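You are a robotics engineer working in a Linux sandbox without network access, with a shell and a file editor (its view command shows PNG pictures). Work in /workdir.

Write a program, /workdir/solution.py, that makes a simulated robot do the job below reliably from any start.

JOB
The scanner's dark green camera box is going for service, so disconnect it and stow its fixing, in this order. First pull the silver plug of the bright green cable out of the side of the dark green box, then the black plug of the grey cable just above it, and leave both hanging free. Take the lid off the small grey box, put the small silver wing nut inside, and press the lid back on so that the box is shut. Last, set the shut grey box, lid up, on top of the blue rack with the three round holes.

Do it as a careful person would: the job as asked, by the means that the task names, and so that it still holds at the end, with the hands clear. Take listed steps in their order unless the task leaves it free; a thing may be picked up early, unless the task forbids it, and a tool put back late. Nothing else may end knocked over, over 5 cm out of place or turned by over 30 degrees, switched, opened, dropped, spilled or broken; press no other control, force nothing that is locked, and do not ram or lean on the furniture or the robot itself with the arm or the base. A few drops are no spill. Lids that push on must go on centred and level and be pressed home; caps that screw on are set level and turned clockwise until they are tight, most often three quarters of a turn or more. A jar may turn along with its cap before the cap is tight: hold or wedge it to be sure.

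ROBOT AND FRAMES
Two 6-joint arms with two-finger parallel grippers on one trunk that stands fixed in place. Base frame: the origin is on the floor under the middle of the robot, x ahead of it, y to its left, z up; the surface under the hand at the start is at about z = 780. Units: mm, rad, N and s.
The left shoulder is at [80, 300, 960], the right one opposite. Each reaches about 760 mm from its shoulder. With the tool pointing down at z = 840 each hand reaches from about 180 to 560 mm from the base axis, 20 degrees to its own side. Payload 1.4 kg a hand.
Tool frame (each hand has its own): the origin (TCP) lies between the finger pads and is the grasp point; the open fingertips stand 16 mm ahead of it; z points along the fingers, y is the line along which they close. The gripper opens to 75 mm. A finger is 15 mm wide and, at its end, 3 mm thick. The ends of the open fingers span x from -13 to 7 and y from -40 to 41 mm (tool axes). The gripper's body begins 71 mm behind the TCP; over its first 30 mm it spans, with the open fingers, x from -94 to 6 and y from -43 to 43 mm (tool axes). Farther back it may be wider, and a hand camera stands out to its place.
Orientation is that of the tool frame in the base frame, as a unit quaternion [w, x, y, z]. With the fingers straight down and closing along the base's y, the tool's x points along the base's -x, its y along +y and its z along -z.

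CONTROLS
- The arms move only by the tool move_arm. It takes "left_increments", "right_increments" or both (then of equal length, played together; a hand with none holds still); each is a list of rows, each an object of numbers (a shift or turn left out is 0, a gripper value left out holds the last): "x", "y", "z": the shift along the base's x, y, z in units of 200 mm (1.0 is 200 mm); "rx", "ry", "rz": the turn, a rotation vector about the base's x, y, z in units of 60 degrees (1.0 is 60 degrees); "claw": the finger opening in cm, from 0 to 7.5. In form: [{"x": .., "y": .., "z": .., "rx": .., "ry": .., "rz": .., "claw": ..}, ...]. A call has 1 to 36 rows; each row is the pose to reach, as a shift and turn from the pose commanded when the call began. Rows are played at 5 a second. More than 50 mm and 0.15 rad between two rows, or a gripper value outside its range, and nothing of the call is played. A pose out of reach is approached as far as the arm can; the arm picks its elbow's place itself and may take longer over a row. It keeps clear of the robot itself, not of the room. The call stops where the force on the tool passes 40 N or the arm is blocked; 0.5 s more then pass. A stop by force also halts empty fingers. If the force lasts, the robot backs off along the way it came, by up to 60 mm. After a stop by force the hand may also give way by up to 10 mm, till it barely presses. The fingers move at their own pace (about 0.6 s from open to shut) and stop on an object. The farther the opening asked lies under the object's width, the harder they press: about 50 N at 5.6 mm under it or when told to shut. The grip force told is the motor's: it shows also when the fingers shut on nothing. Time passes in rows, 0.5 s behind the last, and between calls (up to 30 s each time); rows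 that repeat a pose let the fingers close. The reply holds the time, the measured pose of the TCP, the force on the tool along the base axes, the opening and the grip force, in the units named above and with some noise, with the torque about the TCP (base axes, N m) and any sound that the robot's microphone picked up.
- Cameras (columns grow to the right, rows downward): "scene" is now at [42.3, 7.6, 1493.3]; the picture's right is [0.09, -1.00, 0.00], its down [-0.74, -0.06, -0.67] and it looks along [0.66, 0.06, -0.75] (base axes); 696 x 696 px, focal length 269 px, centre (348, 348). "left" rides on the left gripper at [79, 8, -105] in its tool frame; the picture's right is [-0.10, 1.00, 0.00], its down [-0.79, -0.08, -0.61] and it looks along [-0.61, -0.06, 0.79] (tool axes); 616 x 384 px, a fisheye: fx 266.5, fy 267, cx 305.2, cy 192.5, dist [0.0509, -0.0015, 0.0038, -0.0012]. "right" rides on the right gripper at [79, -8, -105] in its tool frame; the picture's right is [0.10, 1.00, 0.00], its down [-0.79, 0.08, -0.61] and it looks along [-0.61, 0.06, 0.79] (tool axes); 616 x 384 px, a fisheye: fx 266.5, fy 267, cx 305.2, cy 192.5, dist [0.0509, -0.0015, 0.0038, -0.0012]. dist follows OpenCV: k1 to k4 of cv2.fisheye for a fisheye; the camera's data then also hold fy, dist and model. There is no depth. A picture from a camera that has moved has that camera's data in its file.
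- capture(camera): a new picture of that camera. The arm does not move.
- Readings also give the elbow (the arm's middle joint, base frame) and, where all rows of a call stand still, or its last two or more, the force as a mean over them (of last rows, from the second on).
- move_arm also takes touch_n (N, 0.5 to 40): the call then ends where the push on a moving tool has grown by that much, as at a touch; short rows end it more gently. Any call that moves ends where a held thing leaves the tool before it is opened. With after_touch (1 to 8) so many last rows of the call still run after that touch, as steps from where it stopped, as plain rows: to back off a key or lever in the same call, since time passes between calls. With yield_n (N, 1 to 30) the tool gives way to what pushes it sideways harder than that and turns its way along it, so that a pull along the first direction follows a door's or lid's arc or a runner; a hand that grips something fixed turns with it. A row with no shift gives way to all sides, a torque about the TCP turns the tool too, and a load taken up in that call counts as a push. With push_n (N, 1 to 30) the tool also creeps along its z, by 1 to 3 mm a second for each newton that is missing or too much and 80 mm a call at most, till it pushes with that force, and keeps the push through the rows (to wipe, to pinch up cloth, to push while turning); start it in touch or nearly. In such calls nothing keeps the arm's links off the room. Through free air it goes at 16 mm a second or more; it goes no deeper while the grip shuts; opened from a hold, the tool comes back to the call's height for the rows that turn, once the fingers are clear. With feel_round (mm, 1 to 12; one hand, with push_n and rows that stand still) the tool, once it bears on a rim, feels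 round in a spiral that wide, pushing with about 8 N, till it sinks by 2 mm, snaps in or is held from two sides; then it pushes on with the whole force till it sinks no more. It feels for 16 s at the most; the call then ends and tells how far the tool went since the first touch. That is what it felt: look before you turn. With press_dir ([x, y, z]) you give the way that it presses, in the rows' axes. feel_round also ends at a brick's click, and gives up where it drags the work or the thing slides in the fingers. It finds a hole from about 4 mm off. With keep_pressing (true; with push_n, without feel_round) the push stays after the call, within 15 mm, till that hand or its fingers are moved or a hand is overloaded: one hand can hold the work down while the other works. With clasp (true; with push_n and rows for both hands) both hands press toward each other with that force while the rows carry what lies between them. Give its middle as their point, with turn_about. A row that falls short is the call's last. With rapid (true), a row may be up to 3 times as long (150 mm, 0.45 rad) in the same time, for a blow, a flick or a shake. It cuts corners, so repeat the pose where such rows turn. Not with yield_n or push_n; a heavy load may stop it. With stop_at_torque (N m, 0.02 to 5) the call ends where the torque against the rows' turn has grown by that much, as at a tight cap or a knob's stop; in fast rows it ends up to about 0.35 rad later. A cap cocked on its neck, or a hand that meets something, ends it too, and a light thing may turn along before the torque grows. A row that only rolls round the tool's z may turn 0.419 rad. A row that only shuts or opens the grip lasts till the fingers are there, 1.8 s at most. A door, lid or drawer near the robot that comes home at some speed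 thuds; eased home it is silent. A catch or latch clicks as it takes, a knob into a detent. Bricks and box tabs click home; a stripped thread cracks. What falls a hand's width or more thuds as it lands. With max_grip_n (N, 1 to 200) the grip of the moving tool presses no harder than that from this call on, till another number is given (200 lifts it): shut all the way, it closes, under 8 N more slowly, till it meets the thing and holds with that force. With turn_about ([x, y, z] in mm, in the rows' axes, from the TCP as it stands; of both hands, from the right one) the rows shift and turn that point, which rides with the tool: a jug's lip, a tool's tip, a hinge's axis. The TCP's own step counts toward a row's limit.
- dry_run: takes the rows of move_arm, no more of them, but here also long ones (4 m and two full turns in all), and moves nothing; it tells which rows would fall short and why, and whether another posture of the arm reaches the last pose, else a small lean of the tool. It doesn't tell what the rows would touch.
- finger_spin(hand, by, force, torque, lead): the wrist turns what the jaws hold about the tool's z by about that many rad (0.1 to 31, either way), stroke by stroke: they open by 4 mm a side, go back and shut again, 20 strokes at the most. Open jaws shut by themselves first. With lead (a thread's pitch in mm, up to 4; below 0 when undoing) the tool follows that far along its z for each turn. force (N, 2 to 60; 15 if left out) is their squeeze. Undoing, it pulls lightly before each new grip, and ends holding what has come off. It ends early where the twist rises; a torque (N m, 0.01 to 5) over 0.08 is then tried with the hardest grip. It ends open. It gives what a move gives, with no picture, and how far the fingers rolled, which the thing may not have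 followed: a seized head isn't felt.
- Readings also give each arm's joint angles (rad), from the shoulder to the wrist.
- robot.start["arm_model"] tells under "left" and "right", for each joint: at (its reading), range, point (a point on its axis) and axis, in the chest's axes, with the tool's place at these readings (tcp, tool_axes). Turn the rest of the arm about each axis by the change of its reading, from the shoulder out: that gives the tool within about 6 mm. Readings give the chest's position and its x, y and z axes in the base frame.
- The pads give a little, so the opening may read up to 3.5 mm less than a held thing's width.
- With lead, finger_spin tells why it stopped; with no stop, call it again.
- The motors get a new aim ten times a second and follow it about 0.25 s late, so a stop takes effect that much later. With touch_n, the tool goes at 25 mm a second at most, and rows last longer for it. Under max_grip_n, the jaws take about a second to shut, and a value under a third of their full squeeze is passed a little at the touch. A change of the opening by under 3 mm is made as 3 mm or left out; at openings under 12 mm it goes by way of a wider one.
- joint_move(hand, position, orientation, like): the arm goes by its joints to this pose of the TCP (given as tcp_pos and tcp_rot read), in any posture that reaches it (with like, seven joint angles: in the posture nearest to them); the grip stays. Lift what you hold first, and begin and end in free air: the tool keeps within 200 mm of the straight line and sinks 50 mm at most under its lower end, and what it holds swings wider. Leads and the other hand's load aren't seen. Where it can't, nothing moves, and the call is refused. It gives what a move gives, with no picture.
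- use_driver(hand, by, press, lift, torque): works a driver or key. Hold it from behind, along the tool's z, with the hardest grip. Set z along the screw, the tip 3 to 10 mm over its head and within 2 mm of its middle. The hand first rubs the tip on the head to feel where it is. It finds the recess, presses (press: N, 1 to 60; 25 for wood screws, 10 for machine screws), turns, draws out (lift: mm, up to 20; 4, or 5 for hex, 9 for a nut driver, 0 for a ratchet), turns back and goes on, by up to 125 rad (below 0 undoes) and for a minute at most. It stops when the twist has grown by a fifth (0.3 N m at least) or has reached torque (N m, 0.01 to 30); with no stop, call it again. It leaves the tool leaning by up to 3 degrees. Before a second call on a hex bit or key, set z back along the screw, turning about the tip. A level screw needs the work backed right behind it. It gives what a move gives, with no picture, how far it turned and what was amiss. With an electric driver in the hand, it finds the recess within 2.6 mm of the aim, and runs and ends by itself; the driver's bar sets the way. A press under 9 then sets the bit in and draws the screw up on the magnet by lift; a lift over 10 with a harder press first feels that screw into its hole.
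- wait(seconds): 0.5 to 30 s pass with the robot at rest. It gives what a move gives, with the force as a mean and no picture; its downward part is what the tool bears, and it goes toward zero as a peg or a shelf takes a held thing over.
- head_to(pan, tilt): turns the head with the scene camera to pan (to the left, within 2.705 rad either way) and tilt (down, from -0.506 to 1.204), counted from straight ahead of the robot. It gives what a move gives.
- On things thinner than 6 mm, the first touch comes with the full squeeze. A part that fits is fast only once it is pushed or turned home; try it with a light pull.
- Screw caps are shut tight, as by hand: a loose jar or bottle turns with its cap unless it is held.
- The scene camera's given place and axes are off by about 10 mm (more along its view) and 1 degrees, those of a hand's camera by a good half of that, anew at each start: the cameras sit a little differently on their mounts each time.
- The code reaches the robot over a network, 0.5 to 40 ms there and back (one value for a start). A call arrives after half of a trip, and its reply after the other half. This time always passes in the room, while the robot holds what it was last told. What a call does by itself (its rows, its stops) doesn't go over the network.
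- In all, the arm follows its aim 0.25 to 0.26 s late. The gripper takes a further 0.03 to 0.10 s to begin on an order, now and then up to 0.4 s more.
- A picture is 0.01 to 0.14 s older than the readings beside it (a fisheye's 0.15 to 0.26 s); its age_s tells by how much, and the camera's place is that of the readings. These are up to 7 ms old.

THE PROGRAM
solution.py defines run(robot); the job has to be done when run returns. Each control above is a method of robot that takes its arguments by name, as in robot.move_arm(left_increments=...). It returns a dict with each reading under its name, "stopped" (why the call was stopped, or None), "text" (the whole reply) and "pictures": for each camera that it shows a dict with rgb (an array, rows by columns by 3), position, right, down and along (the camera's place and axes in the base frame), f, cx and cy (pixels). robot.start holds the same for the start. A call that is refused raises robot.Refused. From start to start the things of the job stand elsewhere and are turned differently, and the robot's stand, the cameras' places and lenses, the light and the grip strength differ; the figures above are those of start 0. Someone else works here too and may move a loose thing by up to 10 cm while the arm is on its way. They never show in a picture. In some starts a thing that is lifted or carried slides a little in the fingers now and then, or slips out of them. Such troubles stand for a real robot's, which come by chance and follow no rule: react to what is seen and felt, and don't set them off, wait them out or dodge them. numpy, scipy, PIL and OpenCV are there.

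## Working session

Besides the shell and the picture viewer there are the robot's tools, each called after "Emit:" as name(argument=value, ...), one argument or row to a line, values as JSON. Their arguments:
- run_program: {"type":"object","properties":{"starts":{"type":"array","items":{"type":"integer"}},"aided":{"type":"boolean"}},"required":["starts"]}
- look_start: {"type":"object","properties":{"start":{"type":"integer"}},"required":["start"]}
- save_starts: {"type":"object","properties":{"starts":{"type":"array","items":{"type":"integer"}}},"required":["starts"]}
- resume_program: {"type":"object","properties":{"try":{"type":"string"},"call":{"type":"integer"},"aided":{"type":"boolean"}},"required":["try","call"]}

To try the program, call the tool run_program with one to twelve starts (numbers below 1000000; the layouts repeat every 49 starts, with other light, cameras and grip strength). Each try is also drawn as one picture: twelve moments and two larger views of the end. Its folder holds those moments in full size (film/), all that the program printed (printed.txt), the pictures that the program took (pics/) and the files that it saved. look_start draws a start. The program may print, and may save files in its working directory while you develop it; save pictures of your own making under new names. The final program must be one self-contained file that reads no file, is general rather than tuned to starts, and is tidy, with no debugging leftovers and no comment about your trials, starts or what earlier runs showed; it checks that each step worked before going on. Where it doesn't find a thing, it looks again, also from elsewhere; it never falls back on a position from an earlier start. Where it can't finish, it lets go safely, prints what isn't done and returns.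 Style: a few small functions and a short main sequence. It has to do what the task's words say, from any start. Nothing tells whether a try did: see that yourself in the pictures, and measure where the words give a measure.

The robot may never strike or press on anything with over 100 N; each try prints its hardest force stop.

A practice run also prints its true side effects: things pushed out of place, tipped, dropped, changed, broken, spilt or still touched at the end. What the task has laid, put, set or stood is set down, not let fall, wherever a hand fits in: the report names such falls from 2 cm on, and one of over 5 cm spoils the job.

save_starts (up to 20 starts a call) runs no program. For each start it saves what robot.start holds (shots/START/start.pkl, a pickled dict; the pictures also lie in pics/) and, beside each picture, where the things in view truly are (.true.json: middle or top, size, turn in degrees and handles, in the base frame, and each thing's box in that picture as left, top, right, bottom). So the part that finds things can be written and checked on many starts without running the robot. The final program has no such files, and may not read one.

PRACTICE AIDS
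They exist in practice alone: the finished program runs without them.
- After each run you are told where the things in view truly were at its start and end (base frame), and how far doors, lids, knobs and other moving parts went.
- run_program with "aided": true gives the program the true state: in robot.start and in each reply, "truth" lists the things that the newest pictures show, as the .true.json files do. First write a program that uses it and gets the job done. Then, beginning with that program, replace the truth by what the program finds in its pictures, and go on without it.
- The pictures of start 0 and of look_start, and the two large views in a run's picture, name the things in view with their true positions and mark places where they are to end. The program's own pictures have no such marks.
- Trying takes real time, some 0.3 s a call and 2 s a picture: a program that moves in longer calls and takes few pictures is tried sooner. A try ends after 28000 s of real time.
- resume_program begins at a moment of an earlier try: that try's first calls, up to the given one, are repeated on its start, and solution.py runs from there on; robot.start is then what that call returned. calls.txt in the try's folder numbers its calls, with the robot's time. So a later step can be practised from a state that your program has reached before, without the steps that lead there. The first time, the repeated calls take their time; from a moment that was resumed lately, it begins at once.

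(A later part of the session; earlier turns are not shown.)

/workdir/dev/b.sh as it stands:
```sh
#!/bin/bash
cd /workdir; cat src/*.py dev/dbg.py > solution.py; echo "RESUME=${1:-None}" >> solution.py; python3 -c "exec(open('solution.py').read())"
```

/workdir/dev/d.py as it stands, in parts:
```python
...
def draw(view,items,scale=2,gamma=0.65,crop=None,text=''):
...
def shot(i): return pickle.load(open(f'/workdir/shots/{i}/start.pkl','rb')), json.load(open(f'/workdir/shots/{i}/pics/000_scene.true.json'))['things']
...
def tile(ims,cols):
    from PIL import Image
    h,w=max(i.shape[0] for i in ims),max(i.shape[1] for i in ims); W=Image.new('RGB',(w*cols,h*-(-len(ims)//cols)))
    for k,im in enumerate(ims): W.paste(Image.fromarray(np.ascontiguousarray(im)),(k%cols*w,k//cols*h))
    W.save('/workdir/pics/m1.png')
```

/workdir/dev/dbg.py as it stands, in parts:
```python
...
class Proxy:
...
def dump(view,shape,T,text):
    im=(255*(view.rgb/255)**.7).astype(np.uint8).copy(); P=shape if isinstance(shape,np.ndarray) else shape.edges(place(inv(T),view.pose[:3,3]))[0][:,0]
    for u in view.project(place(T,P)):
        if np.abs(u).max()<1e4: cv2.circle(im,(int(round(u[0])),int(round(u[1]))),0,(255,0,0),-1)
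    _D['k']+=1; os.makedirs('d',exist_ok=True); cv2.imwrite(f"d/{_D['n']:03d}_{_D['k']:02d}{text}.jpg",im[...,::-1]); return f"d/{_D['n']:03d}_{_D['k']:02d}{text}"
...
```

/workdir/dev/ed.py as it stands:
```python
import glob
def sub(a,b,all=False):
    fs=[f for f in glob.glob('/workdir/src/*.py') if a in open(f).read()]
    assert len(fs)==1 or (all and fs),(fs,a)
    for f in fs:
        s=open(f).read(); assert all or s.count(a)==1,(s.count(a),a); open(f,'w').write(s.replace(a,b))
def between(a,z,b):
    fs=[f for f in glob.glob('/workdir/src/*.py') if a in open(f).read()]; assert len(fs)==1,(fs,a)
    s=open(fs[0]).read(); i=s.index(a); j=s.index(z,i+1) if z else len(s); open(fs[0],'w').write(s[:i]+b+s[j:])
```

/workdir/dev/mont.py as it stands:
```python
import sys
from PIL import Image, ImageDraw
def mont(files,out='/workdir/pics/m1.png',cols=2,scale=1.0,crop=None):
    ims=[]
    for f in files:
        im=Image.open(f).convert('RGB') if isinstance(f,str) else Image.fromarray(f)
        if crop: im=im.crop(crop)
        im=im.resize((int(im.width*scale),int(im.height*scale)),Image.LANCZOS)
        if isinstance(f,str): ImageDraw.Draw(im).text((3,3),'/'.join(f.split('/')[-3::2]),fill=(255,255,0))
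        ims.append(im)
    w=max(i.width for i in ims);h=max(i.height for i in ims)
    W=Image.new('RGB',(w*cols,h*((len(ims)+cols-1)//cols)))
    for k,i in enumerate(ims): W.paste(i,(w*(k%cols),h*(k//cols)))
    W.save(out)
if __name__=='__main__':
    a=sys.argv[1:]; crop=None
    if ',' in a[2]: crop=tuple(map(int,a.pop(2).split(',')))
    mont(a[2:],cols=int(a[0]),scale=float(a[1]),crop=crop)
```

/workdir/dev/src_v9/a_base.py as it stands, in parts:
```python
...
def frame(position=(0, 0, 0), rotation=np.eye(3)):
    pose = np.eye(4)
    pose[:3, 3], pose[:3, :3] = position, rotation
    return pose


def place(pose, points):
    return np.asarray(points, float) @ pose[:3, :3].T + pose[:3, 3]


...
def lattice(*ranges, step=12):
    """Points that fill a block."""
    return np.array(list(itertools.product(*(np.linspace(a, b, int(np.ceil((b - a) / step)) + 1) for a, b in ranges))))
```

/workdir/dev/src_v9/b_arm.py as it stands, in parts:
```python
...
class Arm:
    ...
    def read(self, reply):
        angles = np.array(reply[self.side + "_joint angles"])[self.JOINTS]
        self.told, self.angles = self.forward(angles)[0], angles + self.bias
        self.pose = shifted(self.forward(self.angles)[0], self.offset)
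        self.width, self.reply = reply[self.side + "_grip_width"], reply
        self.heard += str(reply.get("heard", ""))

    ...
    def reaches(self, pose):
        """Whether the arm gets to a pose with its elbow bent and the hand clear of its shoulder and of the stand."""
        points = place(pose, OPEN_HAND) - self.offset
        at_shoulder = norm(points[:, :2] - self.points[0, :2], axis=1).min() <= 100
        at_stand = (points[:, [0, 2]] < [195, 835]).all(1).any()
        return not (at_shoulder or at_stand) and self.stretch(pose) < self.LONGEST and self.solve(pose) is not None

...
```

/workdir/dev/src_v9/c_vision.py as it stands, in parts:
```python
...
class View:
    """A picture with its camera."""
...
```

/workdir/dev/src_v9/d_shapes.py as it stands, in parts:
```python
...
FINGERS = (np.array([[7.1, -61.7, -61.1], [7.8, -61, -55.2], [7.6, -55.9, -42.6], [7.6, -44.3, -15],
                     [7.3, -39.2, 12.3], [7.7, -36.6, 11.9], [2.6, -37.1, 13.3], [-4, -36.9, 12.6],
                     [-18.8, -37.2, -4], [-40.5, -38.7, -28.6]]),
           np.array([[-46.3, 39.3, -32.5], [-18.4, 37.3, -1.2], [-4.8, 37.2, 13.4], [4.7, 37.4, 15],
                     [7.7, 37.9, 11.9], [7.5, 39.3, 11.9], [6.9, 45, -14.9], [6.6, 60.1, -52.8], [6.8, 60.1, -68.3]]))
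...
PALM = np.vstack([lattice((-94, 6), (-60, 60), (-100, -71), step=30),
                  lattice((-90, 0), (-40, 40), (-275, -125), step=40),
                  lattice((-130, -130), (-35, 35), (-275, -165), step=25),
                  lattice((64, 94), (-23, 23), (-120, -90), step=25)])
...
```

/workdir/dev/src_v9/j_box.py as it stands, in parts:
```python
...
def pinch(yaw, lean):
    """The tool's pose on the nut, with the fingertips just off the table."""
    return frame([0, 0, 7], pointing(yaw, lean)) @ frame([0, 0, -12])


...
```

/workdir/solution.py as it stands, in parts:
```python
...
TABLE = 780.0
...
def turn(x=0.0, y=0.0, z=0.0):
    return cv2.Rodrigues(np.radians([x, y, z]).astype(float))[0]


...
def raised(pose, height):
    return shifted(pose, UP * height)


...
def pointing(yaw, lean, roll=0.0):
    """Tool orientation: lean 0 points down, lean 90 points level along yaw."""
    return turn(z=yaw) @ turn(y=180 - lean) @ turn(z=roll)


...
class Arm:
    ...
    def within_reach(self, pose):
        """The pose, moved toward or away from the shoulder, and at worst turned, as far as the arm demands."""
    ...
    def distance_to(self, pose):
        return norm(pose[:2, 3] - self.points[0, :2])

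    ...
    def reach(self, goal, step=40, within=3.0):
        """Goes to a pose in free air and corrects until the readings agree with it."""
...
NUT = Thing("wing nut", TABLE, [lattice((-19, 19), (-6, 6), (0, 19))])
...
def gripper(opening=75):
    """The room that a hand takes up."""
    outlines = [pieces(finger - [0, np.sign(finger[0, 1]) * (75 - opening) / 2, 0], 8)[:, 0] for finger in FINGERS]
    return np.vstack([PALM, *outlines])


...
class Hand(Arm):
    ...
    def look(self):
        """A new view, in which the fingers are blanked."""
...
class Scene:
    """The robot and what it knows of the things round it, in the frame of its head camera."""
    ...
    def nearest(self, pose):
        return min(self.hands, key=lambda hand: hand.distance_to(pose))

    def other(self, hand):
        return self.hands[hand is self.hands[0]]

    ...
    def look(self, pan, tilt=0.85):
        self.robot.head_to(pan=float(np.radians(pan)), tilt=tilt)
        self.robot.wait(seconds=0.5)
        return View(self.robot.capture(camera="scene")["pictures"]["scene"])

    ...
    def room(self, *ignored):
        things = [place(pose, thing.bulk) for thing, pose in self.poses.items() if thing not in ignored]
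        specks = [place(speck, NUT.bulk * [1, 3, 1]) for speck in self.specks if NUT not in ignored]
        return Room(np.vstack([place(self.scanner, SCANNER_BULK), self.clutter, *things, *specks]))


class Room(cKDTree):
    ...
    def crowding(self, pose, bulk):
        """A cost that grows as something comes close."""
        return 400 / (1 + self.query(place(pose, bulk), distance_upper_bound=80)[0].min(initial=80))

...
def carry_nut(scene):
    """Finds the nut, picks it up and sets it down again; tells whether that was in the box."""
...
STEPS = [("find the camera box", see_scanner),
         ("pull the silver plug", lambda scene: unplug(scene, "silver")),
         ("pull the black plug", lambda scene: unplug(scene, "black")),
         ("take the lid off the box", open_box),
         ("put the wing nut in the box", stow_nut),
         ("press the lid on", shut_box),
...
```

View /workdir/runs/082_start253/film.png

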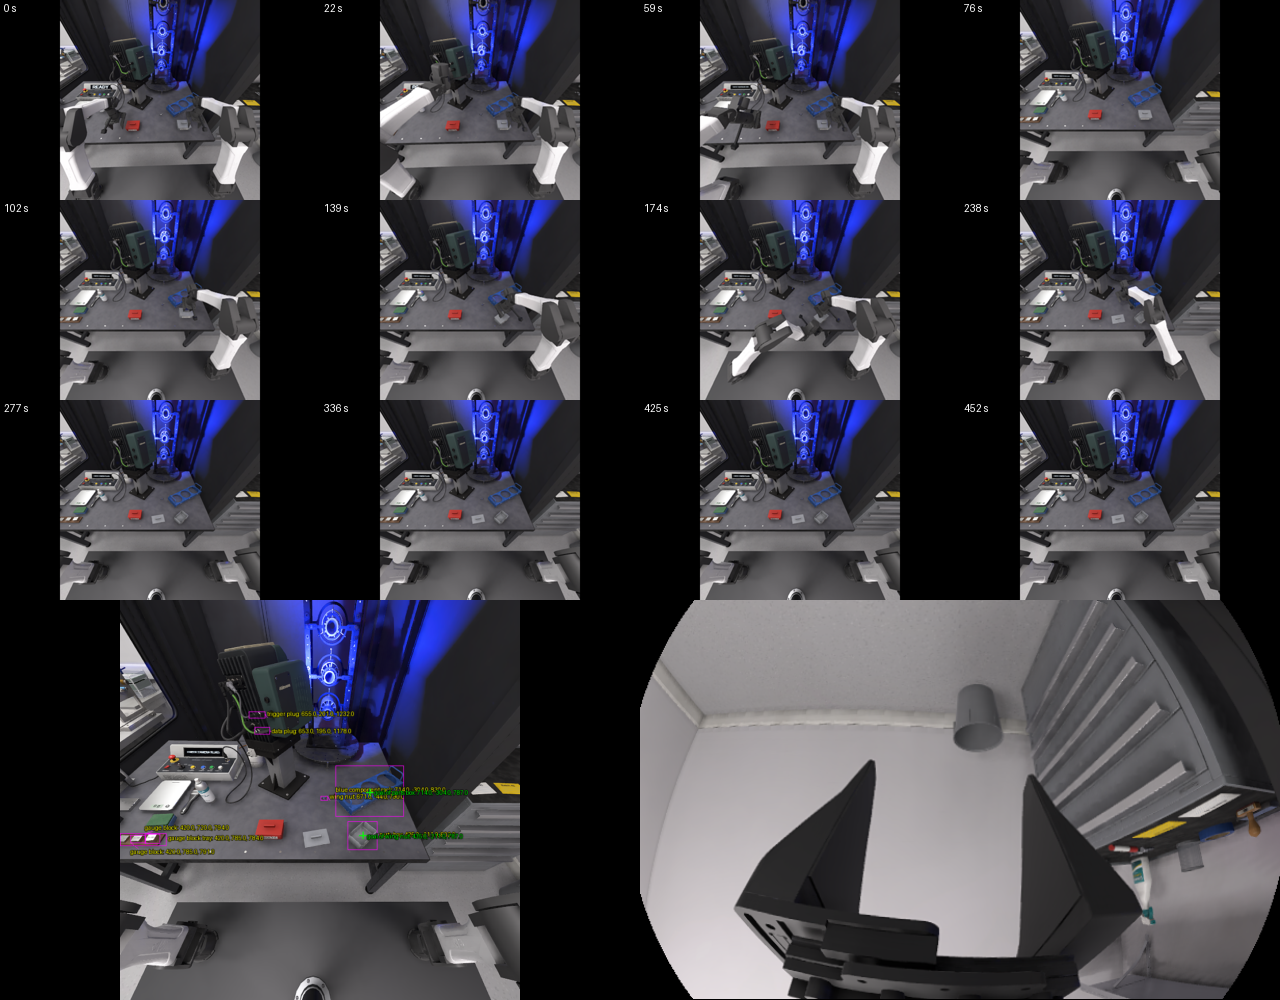

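```bash
cd /workdir && cat > dev/u1.py <<'E'
exec(open('/workdir/dev/d.py').read())
np.set_printoptions(precision=1,suppress=True,linewidth=200)
class R: pass
r=R(); r.start=shot(8)[0]
a=Arm(r,'right',[np.zeros(3)])
print('points',a.points,'wrist',a.wrist,'limits',a.limits)
print('link lengths',norm(a.points[2]-a.points[1]),norm(a.points[3]-a.points[2]))
for lean in (25,33,40,45,50,55,60):
    out=[]
    for aside in (0,15,30,45,60):
        ok=[d for d in range(450,800,3) if a.reaches(frame([80+d,-300,780])@pinch(aside,lean))]
        out.append(max(ok) if ok else None)
    P=place(pinch(0,lean),PALM)
    print(lean,out,'lowest palm',P[:,2].min().round(), 'cam',place(pinch(0,lean),[79,0,-105]))
ds=[]
for i in range(35):
    t=[x for x in shot(i)[1] if x['name']=='wing nut']
    if t: c=t[0]['centre']; ds.append(round(norm([c[0]-80,abs(c[1])-300])))
print(sorted(ds))
E
python dev/u1.py
```

```text
points [[  59.9 -299.9  919.2]
 [  79.9 -299.9  960.1]
 [ 199.  -299.9 1195.7]
 [ 441.  -300.1 1124.4]
 [ 480.6 -300.1 1050.5]
 [ 441.1 -299.8 1015.1]] wrist [ -44.     0.6 -240.3] limits [[-2.6  3. ]
 [-1.5  2.1]
 [ 0.   3.1]
 [-1.5  1.5]
 [ 0.   3.1]
 [-2.1  2.1]]
link lengths 263.99274611246426 252.28501739104524
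25 [570, 567, 558, 549, 534] lowest palm 60.0 cam [-121.     0.    79.7]
33 [603, 600, 588, 570, 546] lowest palm 41.0 cam [-130.     0.    62.1]
40 [633, 627, 612, 588, 558] lowest palm 25.0 cam [-135.7    0.    45.8]
45 [654, 648, 630, 600, 564] lowest palm 13.0 cam [-138.6    0.    33.9]
50 [672, 666, 645, 612, 570] lowest palm 1.0 cam [-140.4    0.    21.7]
55 [690, 681, 657, 621, 576] lowest palm -11.0 cam [-141.2    0.     9.4]
60 [705, 696, 669, 627, 579] lowest palm -23.0 cam [-140.8    0.    -2.9]
[247, 276, 351, 353, 357, 358, 359, 371, 376, 382, 385, 398, 416, 418, 428, 432, 442, 442, 443, 451, 454, 460, 469, 474, 477, 480, 486, 486, 508, 517, 523, 537, 541, 572]
```

```bash
cd /workdir && dev/b.sh && cat >> solution.py <<'E'
def run(robot):
    robot=Proxy(robot); scene=Scene(robot); L,R=scene.hands
    out=[]
    R.reach(frame([400,-90,1000],pointing(20,49)))
    for p,yaw,lean in (([310,120,1040],-80,75),([290,110,1060],-80,85)):
        try:
            L.reach(L.within_reach(frame(p,pointing(yaw,lean))))
            v=L.look(); out.append((_D['n'],v.pose,R.pose,R.camera))
        except Exception as e: print(e)
    v=scene.look(-20,1.0); out.append((_D['n'],v.pose,R.pose,R.camera))
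    pickle.dump(out,open('cam.pkl','wb'))
E
```

```text
(no output)
```

Emit:
run_program(
  starts=[5],
  aided=true,
)

```text
start 5: the program ran to its end; ended at 13 s after 11 calls; force stops 0; side effects: none; picture: runs/083_start5/film.png
truly, at the start (base frame, mm): data plug middle [700.0, 276.0, 1226.0], turned -120.0 degrees; trigger plug middle [709.0, 281.0, 1268.0], turned -120.0 degrees; parts box middle [550.0, 0.0, 802.0], turned -90.0 degrees; blue component rack middle [831.0, -197.0, 830.0], turned 125.0 degrees; parts box lid middle [550.0, 450.0, 835.0], turned -90.0 degrees; parts box middle [550.0, 450.0, 802.0], turned -90.0 degrees; parts box lid middle [550.0, 0.0, 835.0], turned -90.0 degrees
truly, at the end (base frame, mm): data plug middle [700.0, 276.0, 1226.0], turned -120.0 degrees; trigger plug middle [709.0, 281.0, 1268.0], turned -120.0 degrees; parts box middle [550.0, 0.0, 802.0], turned -90.0 degrees; blue component rack middle [831.0, -197.0, 830.0], turned 125.0 degrees; parts box lid middle [550.0, 0.0, 835.0], turned -90.0 degrees
```

```bash
cd /workdir && ls runs/083_start5 runs/083_start5/d && cat > dev/u2.py <<'E'
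exec(open('/workdir/dev/d.py').read())
ims=[]
for n,vp,rp,cam in pickle.load(open('/workdir/runs/083_start5/cam.pkl','rb')):
    v=View(pickle.load(open(f'/workdir/runs/083_start5/d/{n:03d}.pic','rb')),vp)
    ims.append(draw(v,[(lattice((64, 94), (-23, 23), (-120, -90), step=50),rp),(np.vstack(FINGERS),rp)],scale=3,crop=(260,260)))
tile(ims,3)
E
python dev/u2.py
```

```text
runs/083_start5:
calls.txt
cam.pkl
d
film
film.png
log.txt
moves.txt
pics
printed.txt
solution.py

runs/083_start5/d:
005.pic
008.pic
011.pic
```

View /workdir/pics/m1.png

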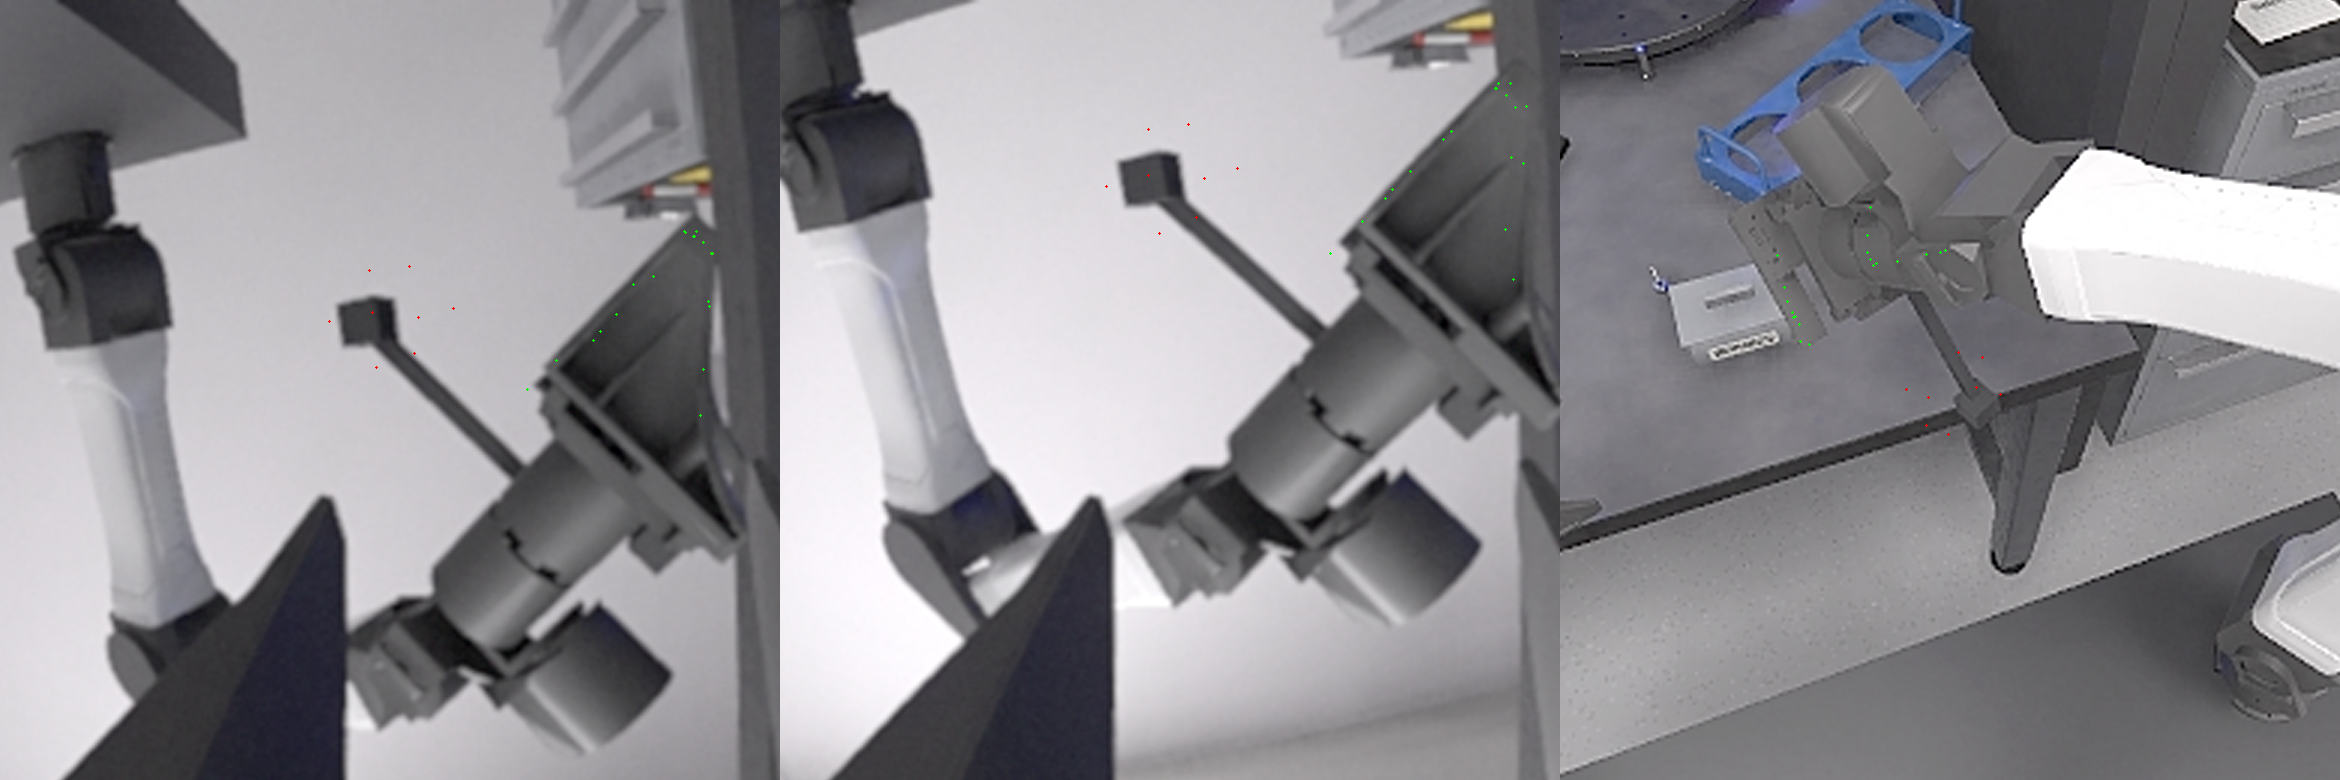

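```bash
cd /workdir && python - <<'E'
exec(open('dev/ed.py').read())
between('def nut_plans(','def carry_nut(','''def nut_plans(scene, hand, room):
    """Ways to grip the nut and to stand it in the box or, if either is far off, where both hands reach it well."""
    nut, box = scene.poses[NUT], scene.box()
    beds = [(0, raised(box, -43))]
    if hand.distance_to(nut) > 590 or (hand.distance_to(box) > 600 and hand is not scene.nearest(box)):
        beds.append((60, min(map(frame, scene.spots), key=lambda spot: room.crowding(spot, NUT.bulk) + max(
            either.distance_to(spot) for either in scene.hands) / 10)))
    skews = {0: 0, 15: 1, 30: 3, 45: 14, 75: 14, 90: 6}   # cost of each angle between the fingers and the wings
    for yaw, lean in itertools.product(range(0, 360, 15), (5, 15, 25, 33, 40, 46, 51)):
        grasp, skew = pinch(yaw, lean), abs((yaw + 90) % 180 - 90)
        cost = (skews.get(skew, np.inf) + (lean / 10 - 1.5) ** 2
                + room.crowding(nut @ grasp, gripper(52)) / 2 + room.crowding(raised(nut @ grasp, 60), PALM))
        angles = (-15, 0, 15, 165, 180, 195) if skew > 60 else range(0, 360, 15)   # a wide grip fits lengthwise only
        for (extra, spot), angle in itertools.product(beds[lean > 40:], angles):   # a flat hand does not fit at all
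            bed = spot @ frame(rotation=turn(z=angle))
            yield cost + extra, [(hand, nut @ grasp), (hand, bed @ grasp)], (grasp, bed)


''')
E
cat >> dev/dbg.py <<'E'
FAR={}
_r2=run
def run(robot):
    far=FAR.get(round([t for t in robot.start['truth'] if 'component rack' in t['name']][0]['centre'][1])) if FAR and not RESUME else None
    if far:
        def exile(scene):
            global nut_plans; keep=nut_plans
            def plans(scene,hand,room):
                nut=scene.poses[NUT]
                for yaw in (0,15,30,150,165,180,195,210,330,345,90,270):
                    for b in range(-60,60,3):
                        g=pinch(yaw,52); bed=frame([*(hand.points[0]+turn(z=b)[:,0]*far)[:2],TABLE],turn(z=b-yaw))
                        if scene.other(hand).distance_to(bed)>far and norm(scene.spots-bed[:3,3],axis=1).min()<25: yield 2*room.crowding(bed,NUT.bulk),[(hand,nut@g),(hand,bed@g)],(g,bed)
            nut_plans=plans
            try: carry_nut(scene)
            finally: nut_plans=keep
            scene.loose.discard(NUT)
        STEPS[1:]=[STEPS[3],('exile',exile),STEPS[4]]
    _r2(robot)
E
dev/b.sh && echo "FAR={-178:660,-261:665,-197:655,-278:640,-280:665,-244:625,-291:650}" >> solution.py
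```

```text
(no output)
```

Emit:
run_program(
  starts=[253,196,198,5,214,257,261,86],
  aided=true,
)

```text
start 253: the program ran to its end; ended at 403 s after 277 calls; force stops 0; side effects: none; picture: runs/084_start253/film.png
truly, at the start (base frame, mm): data plug middle [650.0, 176.0, 1226.0], turned -120.0 degrees; trigger plug middle [659.0, 181.0, 1268.0], turned -120.0 degrees; parts box middle [460.0, -247.0, 802.0], turned -90.0 degrees; wing nut middle [594.0, -49.0, 790.0], turned -77.0 degrees; blue component rack middle [714.0, -304.0, 830.0], turned -58.0 degrees; parts box lid middle [460.0, -247.0, 835.0], turned -90.0 degrees; parts box lid middle [460.0, 203.0, 835.0], turned -90.0 degrees; parts box middle [460.0, 203.0, 802.0], turned -90.0 degrees; matting spray can middle [655.0, 565.0, 848.0], turned -90.0 degrees; spray can button middle [655.0, 565.0, 927.0], slid to -0.0 (shut 0.0, open 4.0); black scanner lead middle [762.0, 397.0, 937.0]; black link cable middle [707.0, 339.0, 1161.0]; gauge block middle [420.0, 720.0, 794.0], turned -85.0 degrees; green data cable middle [654.0, 241.0, 1241.0]
truly, at the end (base frame, mm): data plug middle [653.0, 195.0, 1178.0], turned -129.0 degrees; trigger plug middle [655.0, 199.0, 1233.0], turned -126.0 degrees; parts box middle [682.0, -249.0, 848.0], turned -89.0 degrees; blue component rack middle [714.0, -304.0, 830.0], turned -58.0 degrees; gauge block middle [420.0, 720.0, 794.0], turned -85.0 degrees; gauge block middle [420.0, 785.0, 791.0], turned -89.0 degrees; gauge block tray middle [420.0, 785.0, 784.0], turned -90.0 degrees
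truly, parts that move: spray can button slides from 0 (shut) to 4 (open) mm: -0 at the start, -0 to -0 on the way, -0 at the end; camera box data socket slides from 0 (shut) to 0 (open) mm: -0 at the start, -0 to -0 on the way, 0 at the end; camera box trigger socket slides from 0 (shut) to 0 (open) mm: 0 at the start, 0 to 0 on the way, 0 at the end
The job is done.

start 196: the program ran to its end; ended at 392 s after 259 calls; force stops 0; side effects: none; picture: runs/084_start196/film.png
truly, at the start (base frame, mm): data plug middle [650.0, 276.0, 1226.0], turned -120.0 degrees; trigger plug middle [659.0, 281.0, 1268.0], turned -120.0 degrees; parts box middle [460.0, -152.0, 802.0], turned -90.0 degrees; wing nut middle [542.0, -19.0, 790.0], turned 50.0 degrees; blue component rack middle [733.0, -178.0, 830.0], turned 160.0 degrees; parts box lid middle [460.0, 298.0, 835.0], turned -90.0 degrees; parts box middle [460.0, 298.0, 802.0], turned -90.0 degrees; parts box lid middle [460.0, -152.0, 835.0], turned -90.0 degrees; black scanner lead middle [762.0, 497.0, 937.0]; black link cable middle [707.0, 439.0, 1161.0]; green data cable middle [654.0, 341.0, 1241.0]; camera box data socket middle [679.0, 259.0, 1226.0], slid to -0.0 (shut 0.0, open 0.0)
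truly, at the end (base frame, mm): data plug middle [650.0, 276.0, 1226.0], turned -120.0 degrees; trigger plug middle [659.0, 281.0, 1268.0], turned -120.0 degrees; parts box middle [444.0, -250.0, 802.0], turned -56.0 degrees; wing nut middle [613.0, -29.0, 790.0], turned 52.0 degrees; blue component rack middle [733.0, -178.0, 830.0], turned 160.0 degrees
truly, parts that move: camera box data socket slides from 0 (shut) to 0 (open) mm: -0 at the start, -0 to -0 on the way, -0 at the end; camera box trigger socket slides from 0 (shut) to 0 (open) mm: 0 at the start, 0 to 0 on the way, 0 at the end
Could not exile: the wing nut is not where it was seen
Could not exile: the wing nut is not where it was seen
Could not exile: the wing nut is not where it was seen
Could not exile: the wing nut is not where it was seen
Could not exile: the wing nut is not where it was seen
Not done: exile; put the wing nut in the box

start 198: the program ran to its end; ended at 299 s after 206 calls; force stops 0; side effects: none; picture: runs/084_start198/film.png
truly, at the start (base frame, mm): data plug middle [650.0, 226.0, 1226.0], turned -120.0 degrees; trigger plug middle [659.0, 231.0, 1268.0], turned -120.0 degrees; parts box middle [460.0, -205.0, 802.0], turned -90.0 degrees; wing nut middle [472.0, -71.0, 790.0], turned 54.0 degrees; blue component rack middle [780.0, -261.0, 830.0], turned -153.0 degrees; parts box lid middle [460.0, 245.0, 835.0], turned -90.0 degrees; parts box middle [460.0, 245.0, 802.0], turned -90.0 degrees; parts box lid middle [460.0, -205.0, 835.0], turned -90.0 degrees; black scanner lead middle [762.0, 447.0, 937.0]; spray can button middle [655.0, 615.0, 927.0], slid to -0.0 (shut 0.0, open 4.0); matting spray can middle [655.0, 615.0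, 848.0], turned -90.0 degrees; black link cable middle [707.0, 389.0, 1161.0]; green data cable middle [654.0, 291.0, 1241.0]
truly, at the end (base frame, mm): data plug middle [650.0, 226.0, 1226.0], turned -120.0 degrees; trigger plug middle [659.0, 231.0, 1268.0], turned -120.0 degrees; parts box middle [434.0, -219.0, 802.0], turned -55.0 degrees; wing nut middle [435.0, -219.0, 794.0], turned -144.0 degrees; blue component rack middle [780.0, -261.0, 830.0], turned -153.0 degrees; parts box lid middle [438.0, 78.0, 790.0], turned -17.0 degrees; gauge block middle [420.0, 770.0, 794.0], turned -85.0 degrees
truly, parts that move: spray can button slides from 0 (shut) to 4 (open) mm: -0 at the start, -0 to -0 on the way, -0 at the end; camera box data socket slides from 0 (shut) to 0 (open) mm: -0 at the start, -0 to -0 on the way, -0 at the end; camera box trigger socket slides from 0 (shut) to 0 (open) mm: 0 at the start, 0 to 0 on the way, 0 at the end
The job is done.

start 5: the program ran to its end; ended at 324 s after 253 calls; force stops 0; side effects: none; picture: runs/084_start5/film.png
truly, at the start (base frame, mm): data plug middle [700.0, 276.0, 1226.0], turned -120.0 degrees; trigger plug middle [709.0, 281.0, 1268.0], turned -120.0 degrees; parts box middle [550.0, 0.0, 802.0], turned -90.0 degrees; blue component rack middle [831.0, -197.0, 830.0], turned 125.0 degrees; parts box lid middle [550.0, 450.0, 835.0], turned -90.0 degrees; parts box middle [550.0, 450.0, 802.0], turned -90.0 degrees; parts box lid middle [550.0, 0.0, 835.0], turned -90.0 degrees
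truly, at the end (base frame, mm): data plug middle [700.0, 276.0, 1226.0], turned -120.0 degrees; trigger plug middle [709.0, 281.0, 1268.0], turned -120.0 degrees; parts box middle [480.0, -97.0, 802.0], turned -41.0 degrees; wing nut middle [480.0, -99.0, 794.0], turned -155.0 degrees; blue component rack middle [831.0, -197.0, 830.0], turned 125.0 degrees; parts box lid middle [476.0, 127.0, 790.0], turned -42.0 degrees
truly, parts that move: camera box data socket slides from 0 (shut) to 0 (open) mm: -0 at the start, -0 to -0 on the way, -0 at the end; camera box trigger socket slides from 0 (shut) to 0 (open) mm: 0 at the start, 0 to 0 on the way, 0 at the end
Could not exile: the wing nut is not where it was seen
The job is done.

start 214: the program ran to its end; ended at 319 s after 212 calls; force stops 0; side effects: none; picture: runs/084_start214/film.png
truly, at the start (base frame, mm): data plug middle [650.0, 276.0, 1226.0], turned -120.0 degrees; trigger plug middle [659.0, 281.0, 1268.0], turned -120.0 degrees; parts box middle [460.0, -137.0, 802.0], turned -90.0 degrees; wing nut middle [479.0, -23.0, 790.0], turned -46.0 degrees; blue component rack middle [759.0, -278.0, 830.0], turned -23.0 degrees; parts box lid middle [460.0, 313.0, 835.0], turned -90.0 degrees; parts box middle [460.0, 313.0, 802.0], turned -90.0 degrees; parts box lid middle [460.0, -137.0, 835.0], turned -90.0 degrees; black scanner lead middle [762.0, 497.0, 937.0]; black link cable middle [707.0, 439.0, 1161.0]; green data cable middle [654.0, 341.0, 1241.0]; camera box data socket middle [679.0, 259.0, 1226.0], slid to -0.0 (shut 0.0, open 0.0)
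truly, at the end (base frame, mm): data plug middle [650.0, 276.0, 1226.0], turned -120.0 degrees; trigger plug middle [659.0, 281.0, 1268.0], turned -120.0 degrees; parts box middle [442.0, -192.0, 802.0], turned -50.0 degrees; wing nut middle [440.0, -196.0, 794.0], turned 41.0 degrees; blue component rack middle [759.0, -278.0, 830.0], turned -23.0 degrees; parts box lid middle [433.0, 90.0, 790.0], turned -11.0 degrees
truly, parts that move: camera box data socket slides from 0 (shut) to 0 (open) mm: -0 at the start, -0 to -0 on the way, -0 at the end; camera box trigger socket slides from 0 (shut) to 0 (open) mm: 0 at the start, 0 to 0 on the way, 0 at the end
The job is done.

start 257: the program ran to its end; ended at 297 s after 202 calls; force stops 0; side effects: none; picture: runs/084_start257/film.png
truly, at the start (base frame, mm): data plug middle [650.0, 226.0, 1226.0], turned -120.0 degrees; trigger plug middle [659.0, 231.0, 1268.0], turned -120.0 degrees; parts box middle [460.0, -164.0, 802.0], turned -90.0 degrees; wing nut middle [504.0, -88.0, 790.0], turned 180.0 degrees; blue component rack middle [777.0, -280.0, 830.0], turned -70.0 degrees; parts box lid middle [460.0, 286.0, 835.0], turned -90.0 degrees; parts box middle [460.0, 286.0, 802.0], turned -90.0 degrees; parts box lid middle [460.0, -164.0, 835.0], turned -90.0 degrees; black scanner lead middle [762.0, 447.0, 937.0]; spray can button middle [655.0, 615.0, 927.0], slid to -0.0 (shut 0.0, open 4.0); matting spray can middle [655.0, 615.0, 848.0], turned -90.0 degrees; black link cable middle [707.0, 389.0, 1161.0]; green data cable middle [654.0, 291.0, 1241.0]; camera box data socket middle [679.0, 209.0, 1226.0], slid to -0.0 (shut 0.0, open 0.0)
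truly, at the end (base frame, mm): data plug middle [650.0, 226.0, 1226.0], turned -120.0 degrees; trigger plug middle [659.0, 231.0, 1268.0], turned -120.0 degrees; parts box middle [424.0, -205.0, 802.0], turned -55.0 degrees; wing nut middle [504.0, -88.0, 790.0], turned 180.0 degrees; blue component rack middle [777.0, -280.0, 830.0], turned -70.0 degrees
truly, parts that move: spray can button slides from 0 (shut) to 4 (open) mm: -0 at the start, -0 to -0 on the way, -0 at the end; camera box data socket slides from 0 (shut) to 0 (open) mm: -0 at the start, -0 to -0 on the way, -0 at the end; camera box trigger socket slides from 0 (shut) to 0 (open) mm: 0 at the start, 0 to 0 on the way, 0 at the end
Could not exile: the wing nut is not where it was seen
Could not exile: the wing nut is not where it was seen
Could not exile: the wing nut is not where it was seen
Could not exile: the wing nut is not where it was seen
Could not exile: the wing nut is not where it was seen
Not done: exile; put the wing nut in the box

start 261: the program ran to its end; ended at 350 s after 216 calls; force stops 0; side effects: none; picture: runs/084_start261/film.png
truly, at the start (base frame, mm): data plug middle [650.0, 276.0, 1226.0], turned -120.0 degrees; trigger plug middle [659.0, 281.0, 1268.0], turned -120.0 degrees; parts box middle [460.0, -136.0, 802.0], turned -90.0 degrees; wing nut middle [518.0, -110.0, 790.0], turned 90.0 degrees; blue component rack middle [717.0, -244.0, 830.0], turned 74.0 degrees; parts box lid middle [460.0, 314.0, 835.0], turned -90.0 degrees; parts box middle [460.0, 314.0, 802.0], turned -90.0 degrees; parts box lid middle [460.0, -136.0, 835.0], turned -90.0 degrees; black scanner lead middle [762.0, 497.0, 937.0]; black link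 cable middle [707.0, 439.0, 1161.0]; green data cable middle [654.0, 341.0, 1241.0]; camera box data socket middle [679.0, 259.0, 1226.0], slid to -0.0 (shut 0.0, open 0.0)
truly, at the end (base frame, mm): data plug middle [650.0, 276.0, 1226.0], turned -120.0 degrees; trigger plug middle [659.0, 281.0, 1268.0], turned -120.0 degrees; parts box middle [447.0, 75.0, 802.0], turned -137.0 degrees; wing nut middle [446.0, 78.0, 794.0], turned -29.0 degrees; blue component rack middle [717.0, -244.0, 830.0], turned 74.0 degrees; parts box lid middle [460.0, 314.0, 835.0], turned -90.0 degrees; parts box middle [460.0, 314.0, 802.0], turned -90.0 degrees; camera box data socket middle [679.0, 259.0, 1226.0], slid to -0.0 (shut 0.0, open 0.0)
truly, parts that move: camera box data socket slides from 0 (shut) to 0 (open) mm: -0 at the start, -0 to -0 on the way, -0 at the end; camera box trigger socket slides from 0 (shut) to 0 (open) mm: 0 at the start, 0 to 0 on the way, 0 at the end; spray can button slides from 0 (shut) to 4 (open) mm: -0 at the start, -0 to -0 on the way, -0 at the end
The job is done.

start 86: the program ran to its end; ended at 235 s after 174 calls; force stops 0; side effects: none; picture: runs/084_start86/film.png
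truly, at the start (base frame, mm): data plug middle [650.0, 176.0, 1226.0], turned -120.0 degrees; trigger plug middle [659.0, 181.0, 1268.0], turned -120.0 degrees; parts box middle [460.0, -254.0, 802.0], turned -90.0 degrees; wing nut middle [539.0, -169.0, 790.0], turned 90.0 degrees; blue component rack middle [732.0, -291.0, 830.0], turned 7.0 degrees; parts box lid middle [460.0, -254.0, 835.0], turned -90.0 degrees; parts box lid middle [460.0, 196.0, 835.0], turned -90.0 degrees; parts box middle [460.0, 196.0, 802.0], turned -90.0 degrees; matting spray can middle [655.0, 565.0, 848.0], turned -90.0 degrees; spray can button middle [655.0, 565.0, 927.0], slid to -0.0 (shut 0.0, open 4.0); black scanner lead middle [762.0, 397.0, 937.0]; black link cable middle [707.0, 339.0, 1161.0]; gauge block middle [420.0, 720.0, 794.0], turned -85.0 degrees; green data cable middle [654.0, 241.0, 1241.0]
truly, at the end (base frame, mm): data plug middle [650.0, 176.0, 1226.0], turned -120.0 degrees; trigger plug middle [659.0, 181.0, 1268.0], turned -120.0 degrees; parts box middle [427.0, -208.0, 802.0], turned -53.0 degrees; wing nut middle [424.0, -202.0, 794.0], turned -49.0 degrees; blue component rack middle [732.0, -291.0, 830.0], turned 7.0 degrees; parts box lid middle [494.0, -25.0, 790.0], turned -88.0 degrees; parts box lid middle [460.0, 196.0, 835.0], turned -90.0 degrees; gauge block middle [420.0, 720.0, 794.0], turned -85.0 degrees; parts box middle [460.0, 196.0, 802.0], turned -90.0 degrees; gauge block middle [420.0, 785.0, 791.0], turned -89.0 degrees; gauge block tray middle [420.0, 785.0, 784.0], turned -90.0 degrees
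truly, parts that move: spray can button slides from 0 (shut) to 4 (open) mm: -0 at the start, -0 to -0 on the way, -0 at the end; camera box data socket slides from 0 (shut) to 0 (open) mm: -0 at the start, -0 to -0 on the way, -0 at the end; camera box trigger socket slides from 0 (shut) to 0 (open) mm: 0 at the start, 0 to 0 on the way, 0 at the end
The job is done.
```

```bash
cd /workdir && for s in 196 257 198 5 214 261 86; do echo "== $s"; sed -n '/STEP exile/,$p' runs/084_start$s/log.txt | grep "STEP\| nut s=\|close_on\|TRUE.*nut\|FAILED\|note\|cheapest" | sed -E 's/ +/ /g' | cut -c1-150 | head -$([ $s = 196 -o $s = 257 ] && echo 7 || echo 26); done
```

```text
== 196
[61 102s] STEP exile
[82 126s] nut s=0.76 [6. 2. 0.] at [537. -17. 780.] 48
[82 126s] cheapest 25 -> ([-8.2 4.7 14.4] [180. 52. 150.], [ 720.2 -299.9 780. ] [ 0. 0. 30.]) 
[87 132s] TRUE nut [613, -29, 790] 52.0 0
[87 132s] nut s=0.01 [ 4. 12. 0.] at [541. -5. 780.] 24
[87 132s] FAILED Failed('the wing nut is not where it was seen') ['exile', 'carry_nut']
[87 132s] STEP let go
== 257
[64 119s] STEP exile
[83 145s] nut s=0.72 [1. 6. 0.] at [511. -80. 780.] 0
[83 145s] cheapest 25 -> ([-9.1 -2.4 14.4] [-180. 52. -165.], [667.5 -29.4 780. ] [0. 0. 9.]) 
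[88 150s] nut s=0.20 [-13. -4. 0.] at [498. -84. 780.] 0
[88 150s] FAILED Failed('the wing nut is not where it was seen') ['exile', 'carry_nut']
[88 150s] STEP let go
[94 160s] STEP exile
== 198
[65 115s] STEP exile
[82 139s] nut s=0.71 [-2. -1. 0.] at [485. -95. 780.] 56
[82 139s] cheapest 25 -> ([ 0. 9.5 14.4] [180. 52. 90.], [692.5 -94.5 780. ] [ 0. 0. 108.]) 
[87 145s] nut s=0.14 [-8. 15. 0.] at [477. -80. 780.] 152
[92 150s] close_on right wing nut [ 5.5 0. 16.3] [-128. 0. 90.] (1, 42) -> | now [489.9 -88.6 797.3] [178.8 52.4 145.2] w 36.2 
[102 163s] STEP put the wing nut in the box
[108 172s] TRUE nut [674, -70, 790] 107.0 0
[120 189s] nut s=0.16 [-4. 1. 0.] at [685. -92. 780.] 0
[120 189s] cheapest 25 -> ([-2.4 9. 14.6] [180. 51. 105.], [450. -75. 780.] [ 0. 0. -165.]) 
[125 195s] nut s=0.20 [ -6. -16. 0.] at [ 679. -107. 780.] 28
[135 205s] close_on right wing nut [ 5.4 -0. 16.4] [-130. -11.6 99.6] (1, 42) -> | now [696.8 -95.1 799.4] [ 179.9 52.2 -150.6] w 1.3 
[152 230s] TRUE nut [457, -78, 790] 120.0 0
[164 246s] nut s=0.88 [-4. 1. 0.] at [ 468. -100. 780.] 124
[164 246s] cheapest 25 -> ([ 3.1 -0. 18.6] [180. 15. -0.], [ 446.5 -248.9 782. ] [ 0. 0. -144.8]) 
[169 253s] nut s=0.44 [0. 0. 0.] at [ 468. -100. 780.] 120
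[178 262s] close_on right wing nut [ 1.8 0. 18.8] [180. 15. 0.] (1, 42) -> | now [469.3 -96.7 798.1] [178.9 14.9 123.5] w 11.5 
[198 288s] TRUE box [434, -219, 802] -55.0 0 | nut [435, -219, 794] -144.0 0
== 5
[70 106s] STEP exile
[83 125s] TRUE nut [631, 70, 790] -169.0 0 | lid [476, 127, 790] -42.0 0
[89 130s] nut s=0.36 [-9. 9. 0.] at [625. 76. 780.] 12
[89 130s] cheapest 25 -> ([-9.1 -2.4 14.4] [-180. 52. -165.], [692.6 130.4 780. ] [ 0. 0. -30.]) 
[94 136s] nut s=0.47 [ 1. -5. 0.] at [626. 71. 780.] 20
[94 136s] FAILED Failed('the wing nut is not where it was seen') ['exile', 'carry_nut']
[94 136s] STEP let go
[100 146s] STEP exile
[119 165s] nut s=0.31 [-11. 7. 0.] at [625. 74. 780.] 4
[119 165s] cheapest 25 -> ([-9.1 -2.4 14.4] [-180. 52. -165.], [692.6 130.4 780. ] [ 0. 0. -30.]) 
[125 171s] nut s=0.09 [-18. -16. 0.] at [607. 58. 780.] 40
[133 180s] close_on left wing nut [ 5.5 0. 16.3] [ 161.7 -49.6 -156.5] (1, 42) -> | now [627.8 68.7 793.5] [-179.9 52.3 -160.7] w 11.5 
[145 194s] STEP put the wing nut in the box
[151 204s] TRUE nut [685, 131, 790] 167.0 0
[164 220s] nut s=0.13 [-27. 11. 0.] at [661. 134. 780.] 0
[164 220s] cheapest 25 -> ([ 8.6 -0. 15.3] [180. 46. -0.], [525. 0. 780.] [ 0. 0. 150.]) 
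[169 225s] nut s=0.59 [-5. 6. 0.] at [680. 136. 780.] 160
[182 238s] close_on left wing nut [ 5. 0. 16.9] [180. 46. 0.] (1, 42) -> | now [670.7 139.5 793.2] [179.5 46.2 161.9] w 11.3 
[201 264s] TRUE nut [533, -3, 790] 150.0 0
[215 279s] nut s=0.80 [-8. 4. 0.] at [528. 0. 780.] 152
[215 279s] cheapest 25 -> ([ 4.4 2.5 17.9] [180. 25. 30.], [480.4 -99.4 782. ] [ 0. 0. -160.9]) 
[220 284s] nut s=0.93 [1. 1. 0.] at [529. 1. 780.] 152
[229 294s] close_on right wing nut [ 3. -0. 18.3] [-166.9 21.5 32.5] (1, 42) -> | now [524.3 3. 796.5] [ 179.6 25.3 -178. ] w 13.2 
[245 315s] TRUE box [480, -97, 802] -41.0 0 | nut [480, -99, 794] -155.0 0
== 214
[64 102s] STEP exile
[84 138s] nut s=0.90 [-5. 5. 0.] at [470. -10. 780.] 140
[84 138s] cheapest 25 -> ([ 8.2 4.7 14.4] [180. 52. 30.], [630.1 -9.3 780. ] [ 0. 0. 177.]) 
[90 144s] nut s=0.73 [ 1. -1. 0.] at [471. -11. 780.] 132
[98 153s] close_on right wing nut [ 5.5 0. 16.3] [-147.4 43. 43.2] (1, 42) -> | now [464.4 -8.9 796.4] [178.9 53. 168.8] w 11.7 
[108 166s] STEP put the wing nut in the box
[114 175s] TRUE nut [641, -18, 790] 29.0 0
[129 201s] nut s=0.29 [-1. 7. 0.] at [635. -2. 780.] 28
[129 201s] cheapest 25 -> ([-9. 2.4 14.6] [180. 51. 165.], [425. -25. 780.] [ 0. 0. 15.]) 
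[137 209s] nut s=0.87 [-1. -6. 0.] at [640. -4. 780.] 24
[148 220s] close_on right wing nut [ 5.4 0. 16.4] [-162.3 -48.6 156.9] (1, 42) -> | now [633.2 -4.5 797.9] [-179.9 51.9 -162.5] w 11.4 
[164 242s] TRUE nut [427, -32, 790] 11.0 0
[176 268s] nut s=1.00 [-2. 1. 0.] at [420. -21. 780.] 12
[176 268s] cheapest 25 -> ([-3.1 0. 18.6] [180. 15. 180.], [ 432.2 -181.5 782. ] [ 0. 0. 40.5]) 
[181 272s] nut s=0.69 [-1. 2. 0.] at [419. -19. 780.] 12
[188 279s] close_on right wing nut [ 1.8 0. 18.8] [180. -15. 180.] (1, 42) -> | now [417.9 -15.8 797.3] [ 179.4 15.6 -167.9] w 11.4 
[204 301s] TRUE box [442, -192, 802] -50.0 0 | nut [440, -196, 794] 41.0 0
== 261
[72 131s] STEP exile
[92 167s] nut s=0.81 [ 0. -1. 0.] at [ 505. -108. 780.] 92
[92 167s] cheapest 25 -> ([-8.2 4.7 14.4] [180. 52. 150.], [616.8 -16.1 780. ] [ 0. 0. 57.]) 
[98 173s] nut s=0.72 [-1. -8. 0.] at [ 504. -116. 780.] 64
[103 179s] close_on right wing nut [ 5.5 0. 16.3] [-147.4 -43. 136.8] (1, 42) -> | now [ 501.8 -123.3 791.7] [-178.8 52.8 -116.8] w 2.1 
[115 193s] STEP put the wing nut in the box
[121 202s] TRUE nut [645, -12, 790] 27.0 0
[135 230s] nut s=0.18 [-11. -9. 0.] at [623. -19. 780.] 40
[135 230s] cheapest 25 -> ([-9.3 0. 14.6] [180. 51. 180.], [425. -50. 780.] [ 0. 0. 45.]) 
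[142 237s] nut s=0.73 [-6. -3. 0.] at [634. -9. 780.] 36
[148 243s] close_on right wing nut [ 5.4 0. 16.4] [180. -51. 180.] (1, 42) -> | now [630.4 -13.6 795.8] [ 179.8 51.9 -148.3] w 11.4 
[167 267s] TRUE nut [437, -54, 790] 46.0 0
[180 293s] nut s=0.44 [-5. -5. 0.] at [427. -57. 780.] 44
[180 293s] cheapest 25 -> ([-4.4 2.5 17.9] [180. 25. 150.], [432.9 78.5 782. ] [ 0. 0. -17.1]) 
[185 299s] nut s=0.85 [0. 2. 0.] at [427. -55. 780.] 44
[191 306s] close_on left wing nut [ 3. 0. 18.3] [-166.9 -21.5 147.5] (1, 42) -> | now [422.9 -58.2 799.9] [-179.2 25.5 -165.9] w 12.9 
[208 328s] TRUE box [447, 75, 802] -137.0 0 | nut [446, 78, 794] -29.0 0
== 86
[73 110s] STEP exile
[92 133s] nut s=0.67 [1. 2. 0.] at [ 548. -165. 780.] 88
[92 133s] cheapest 25 -> ([-8.2 4.7 14.4] [180. 52. 150.], [678.3 -99.1 780. ] [ 0. 0. 48.]) 
[98 140s] nut s=1.00 [1. 2. 0.] at [ 549. -163. 780.] 60
[103 146s] close_on right wing nut [ 5.5 0. 16.3] [-147.4 -43. 136.8] (1, 42) -> | now [ 549.4 -170.9 797.7] [-177.9 52.7 -120.3] w 12.4 
[114 160s] STEP put the wing nut in the box
[120 169s] TRUE nut [668, -100, 790] 32.0 0
[134 183s] nut s=0.50 [-8. 5. 0.] at [678. -92. 780.] 36
[134 183s] cheapest 25 -> ([-7.5 2. 16.2] [180. 40. 165.], [ 427.2 -206. 782. ] [ 0. 0. -37.]) 
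[143 192s] nut s=0.89 [ 6. -5. 0.] at [684. -97. 780.] 32
[150 201s] close_on right wing nut [ 4.5 -0. 17.4] [-167.7 -38.4 160.7] (1, 42) -> | now [ 680. -103.1 800.1] [-179.4 40.9 -158.8] w 11.2 
[166 225s] TRUE box [427, -208, 802] -53.0 0 | nut [424, -202, 794] -49.0 0
```

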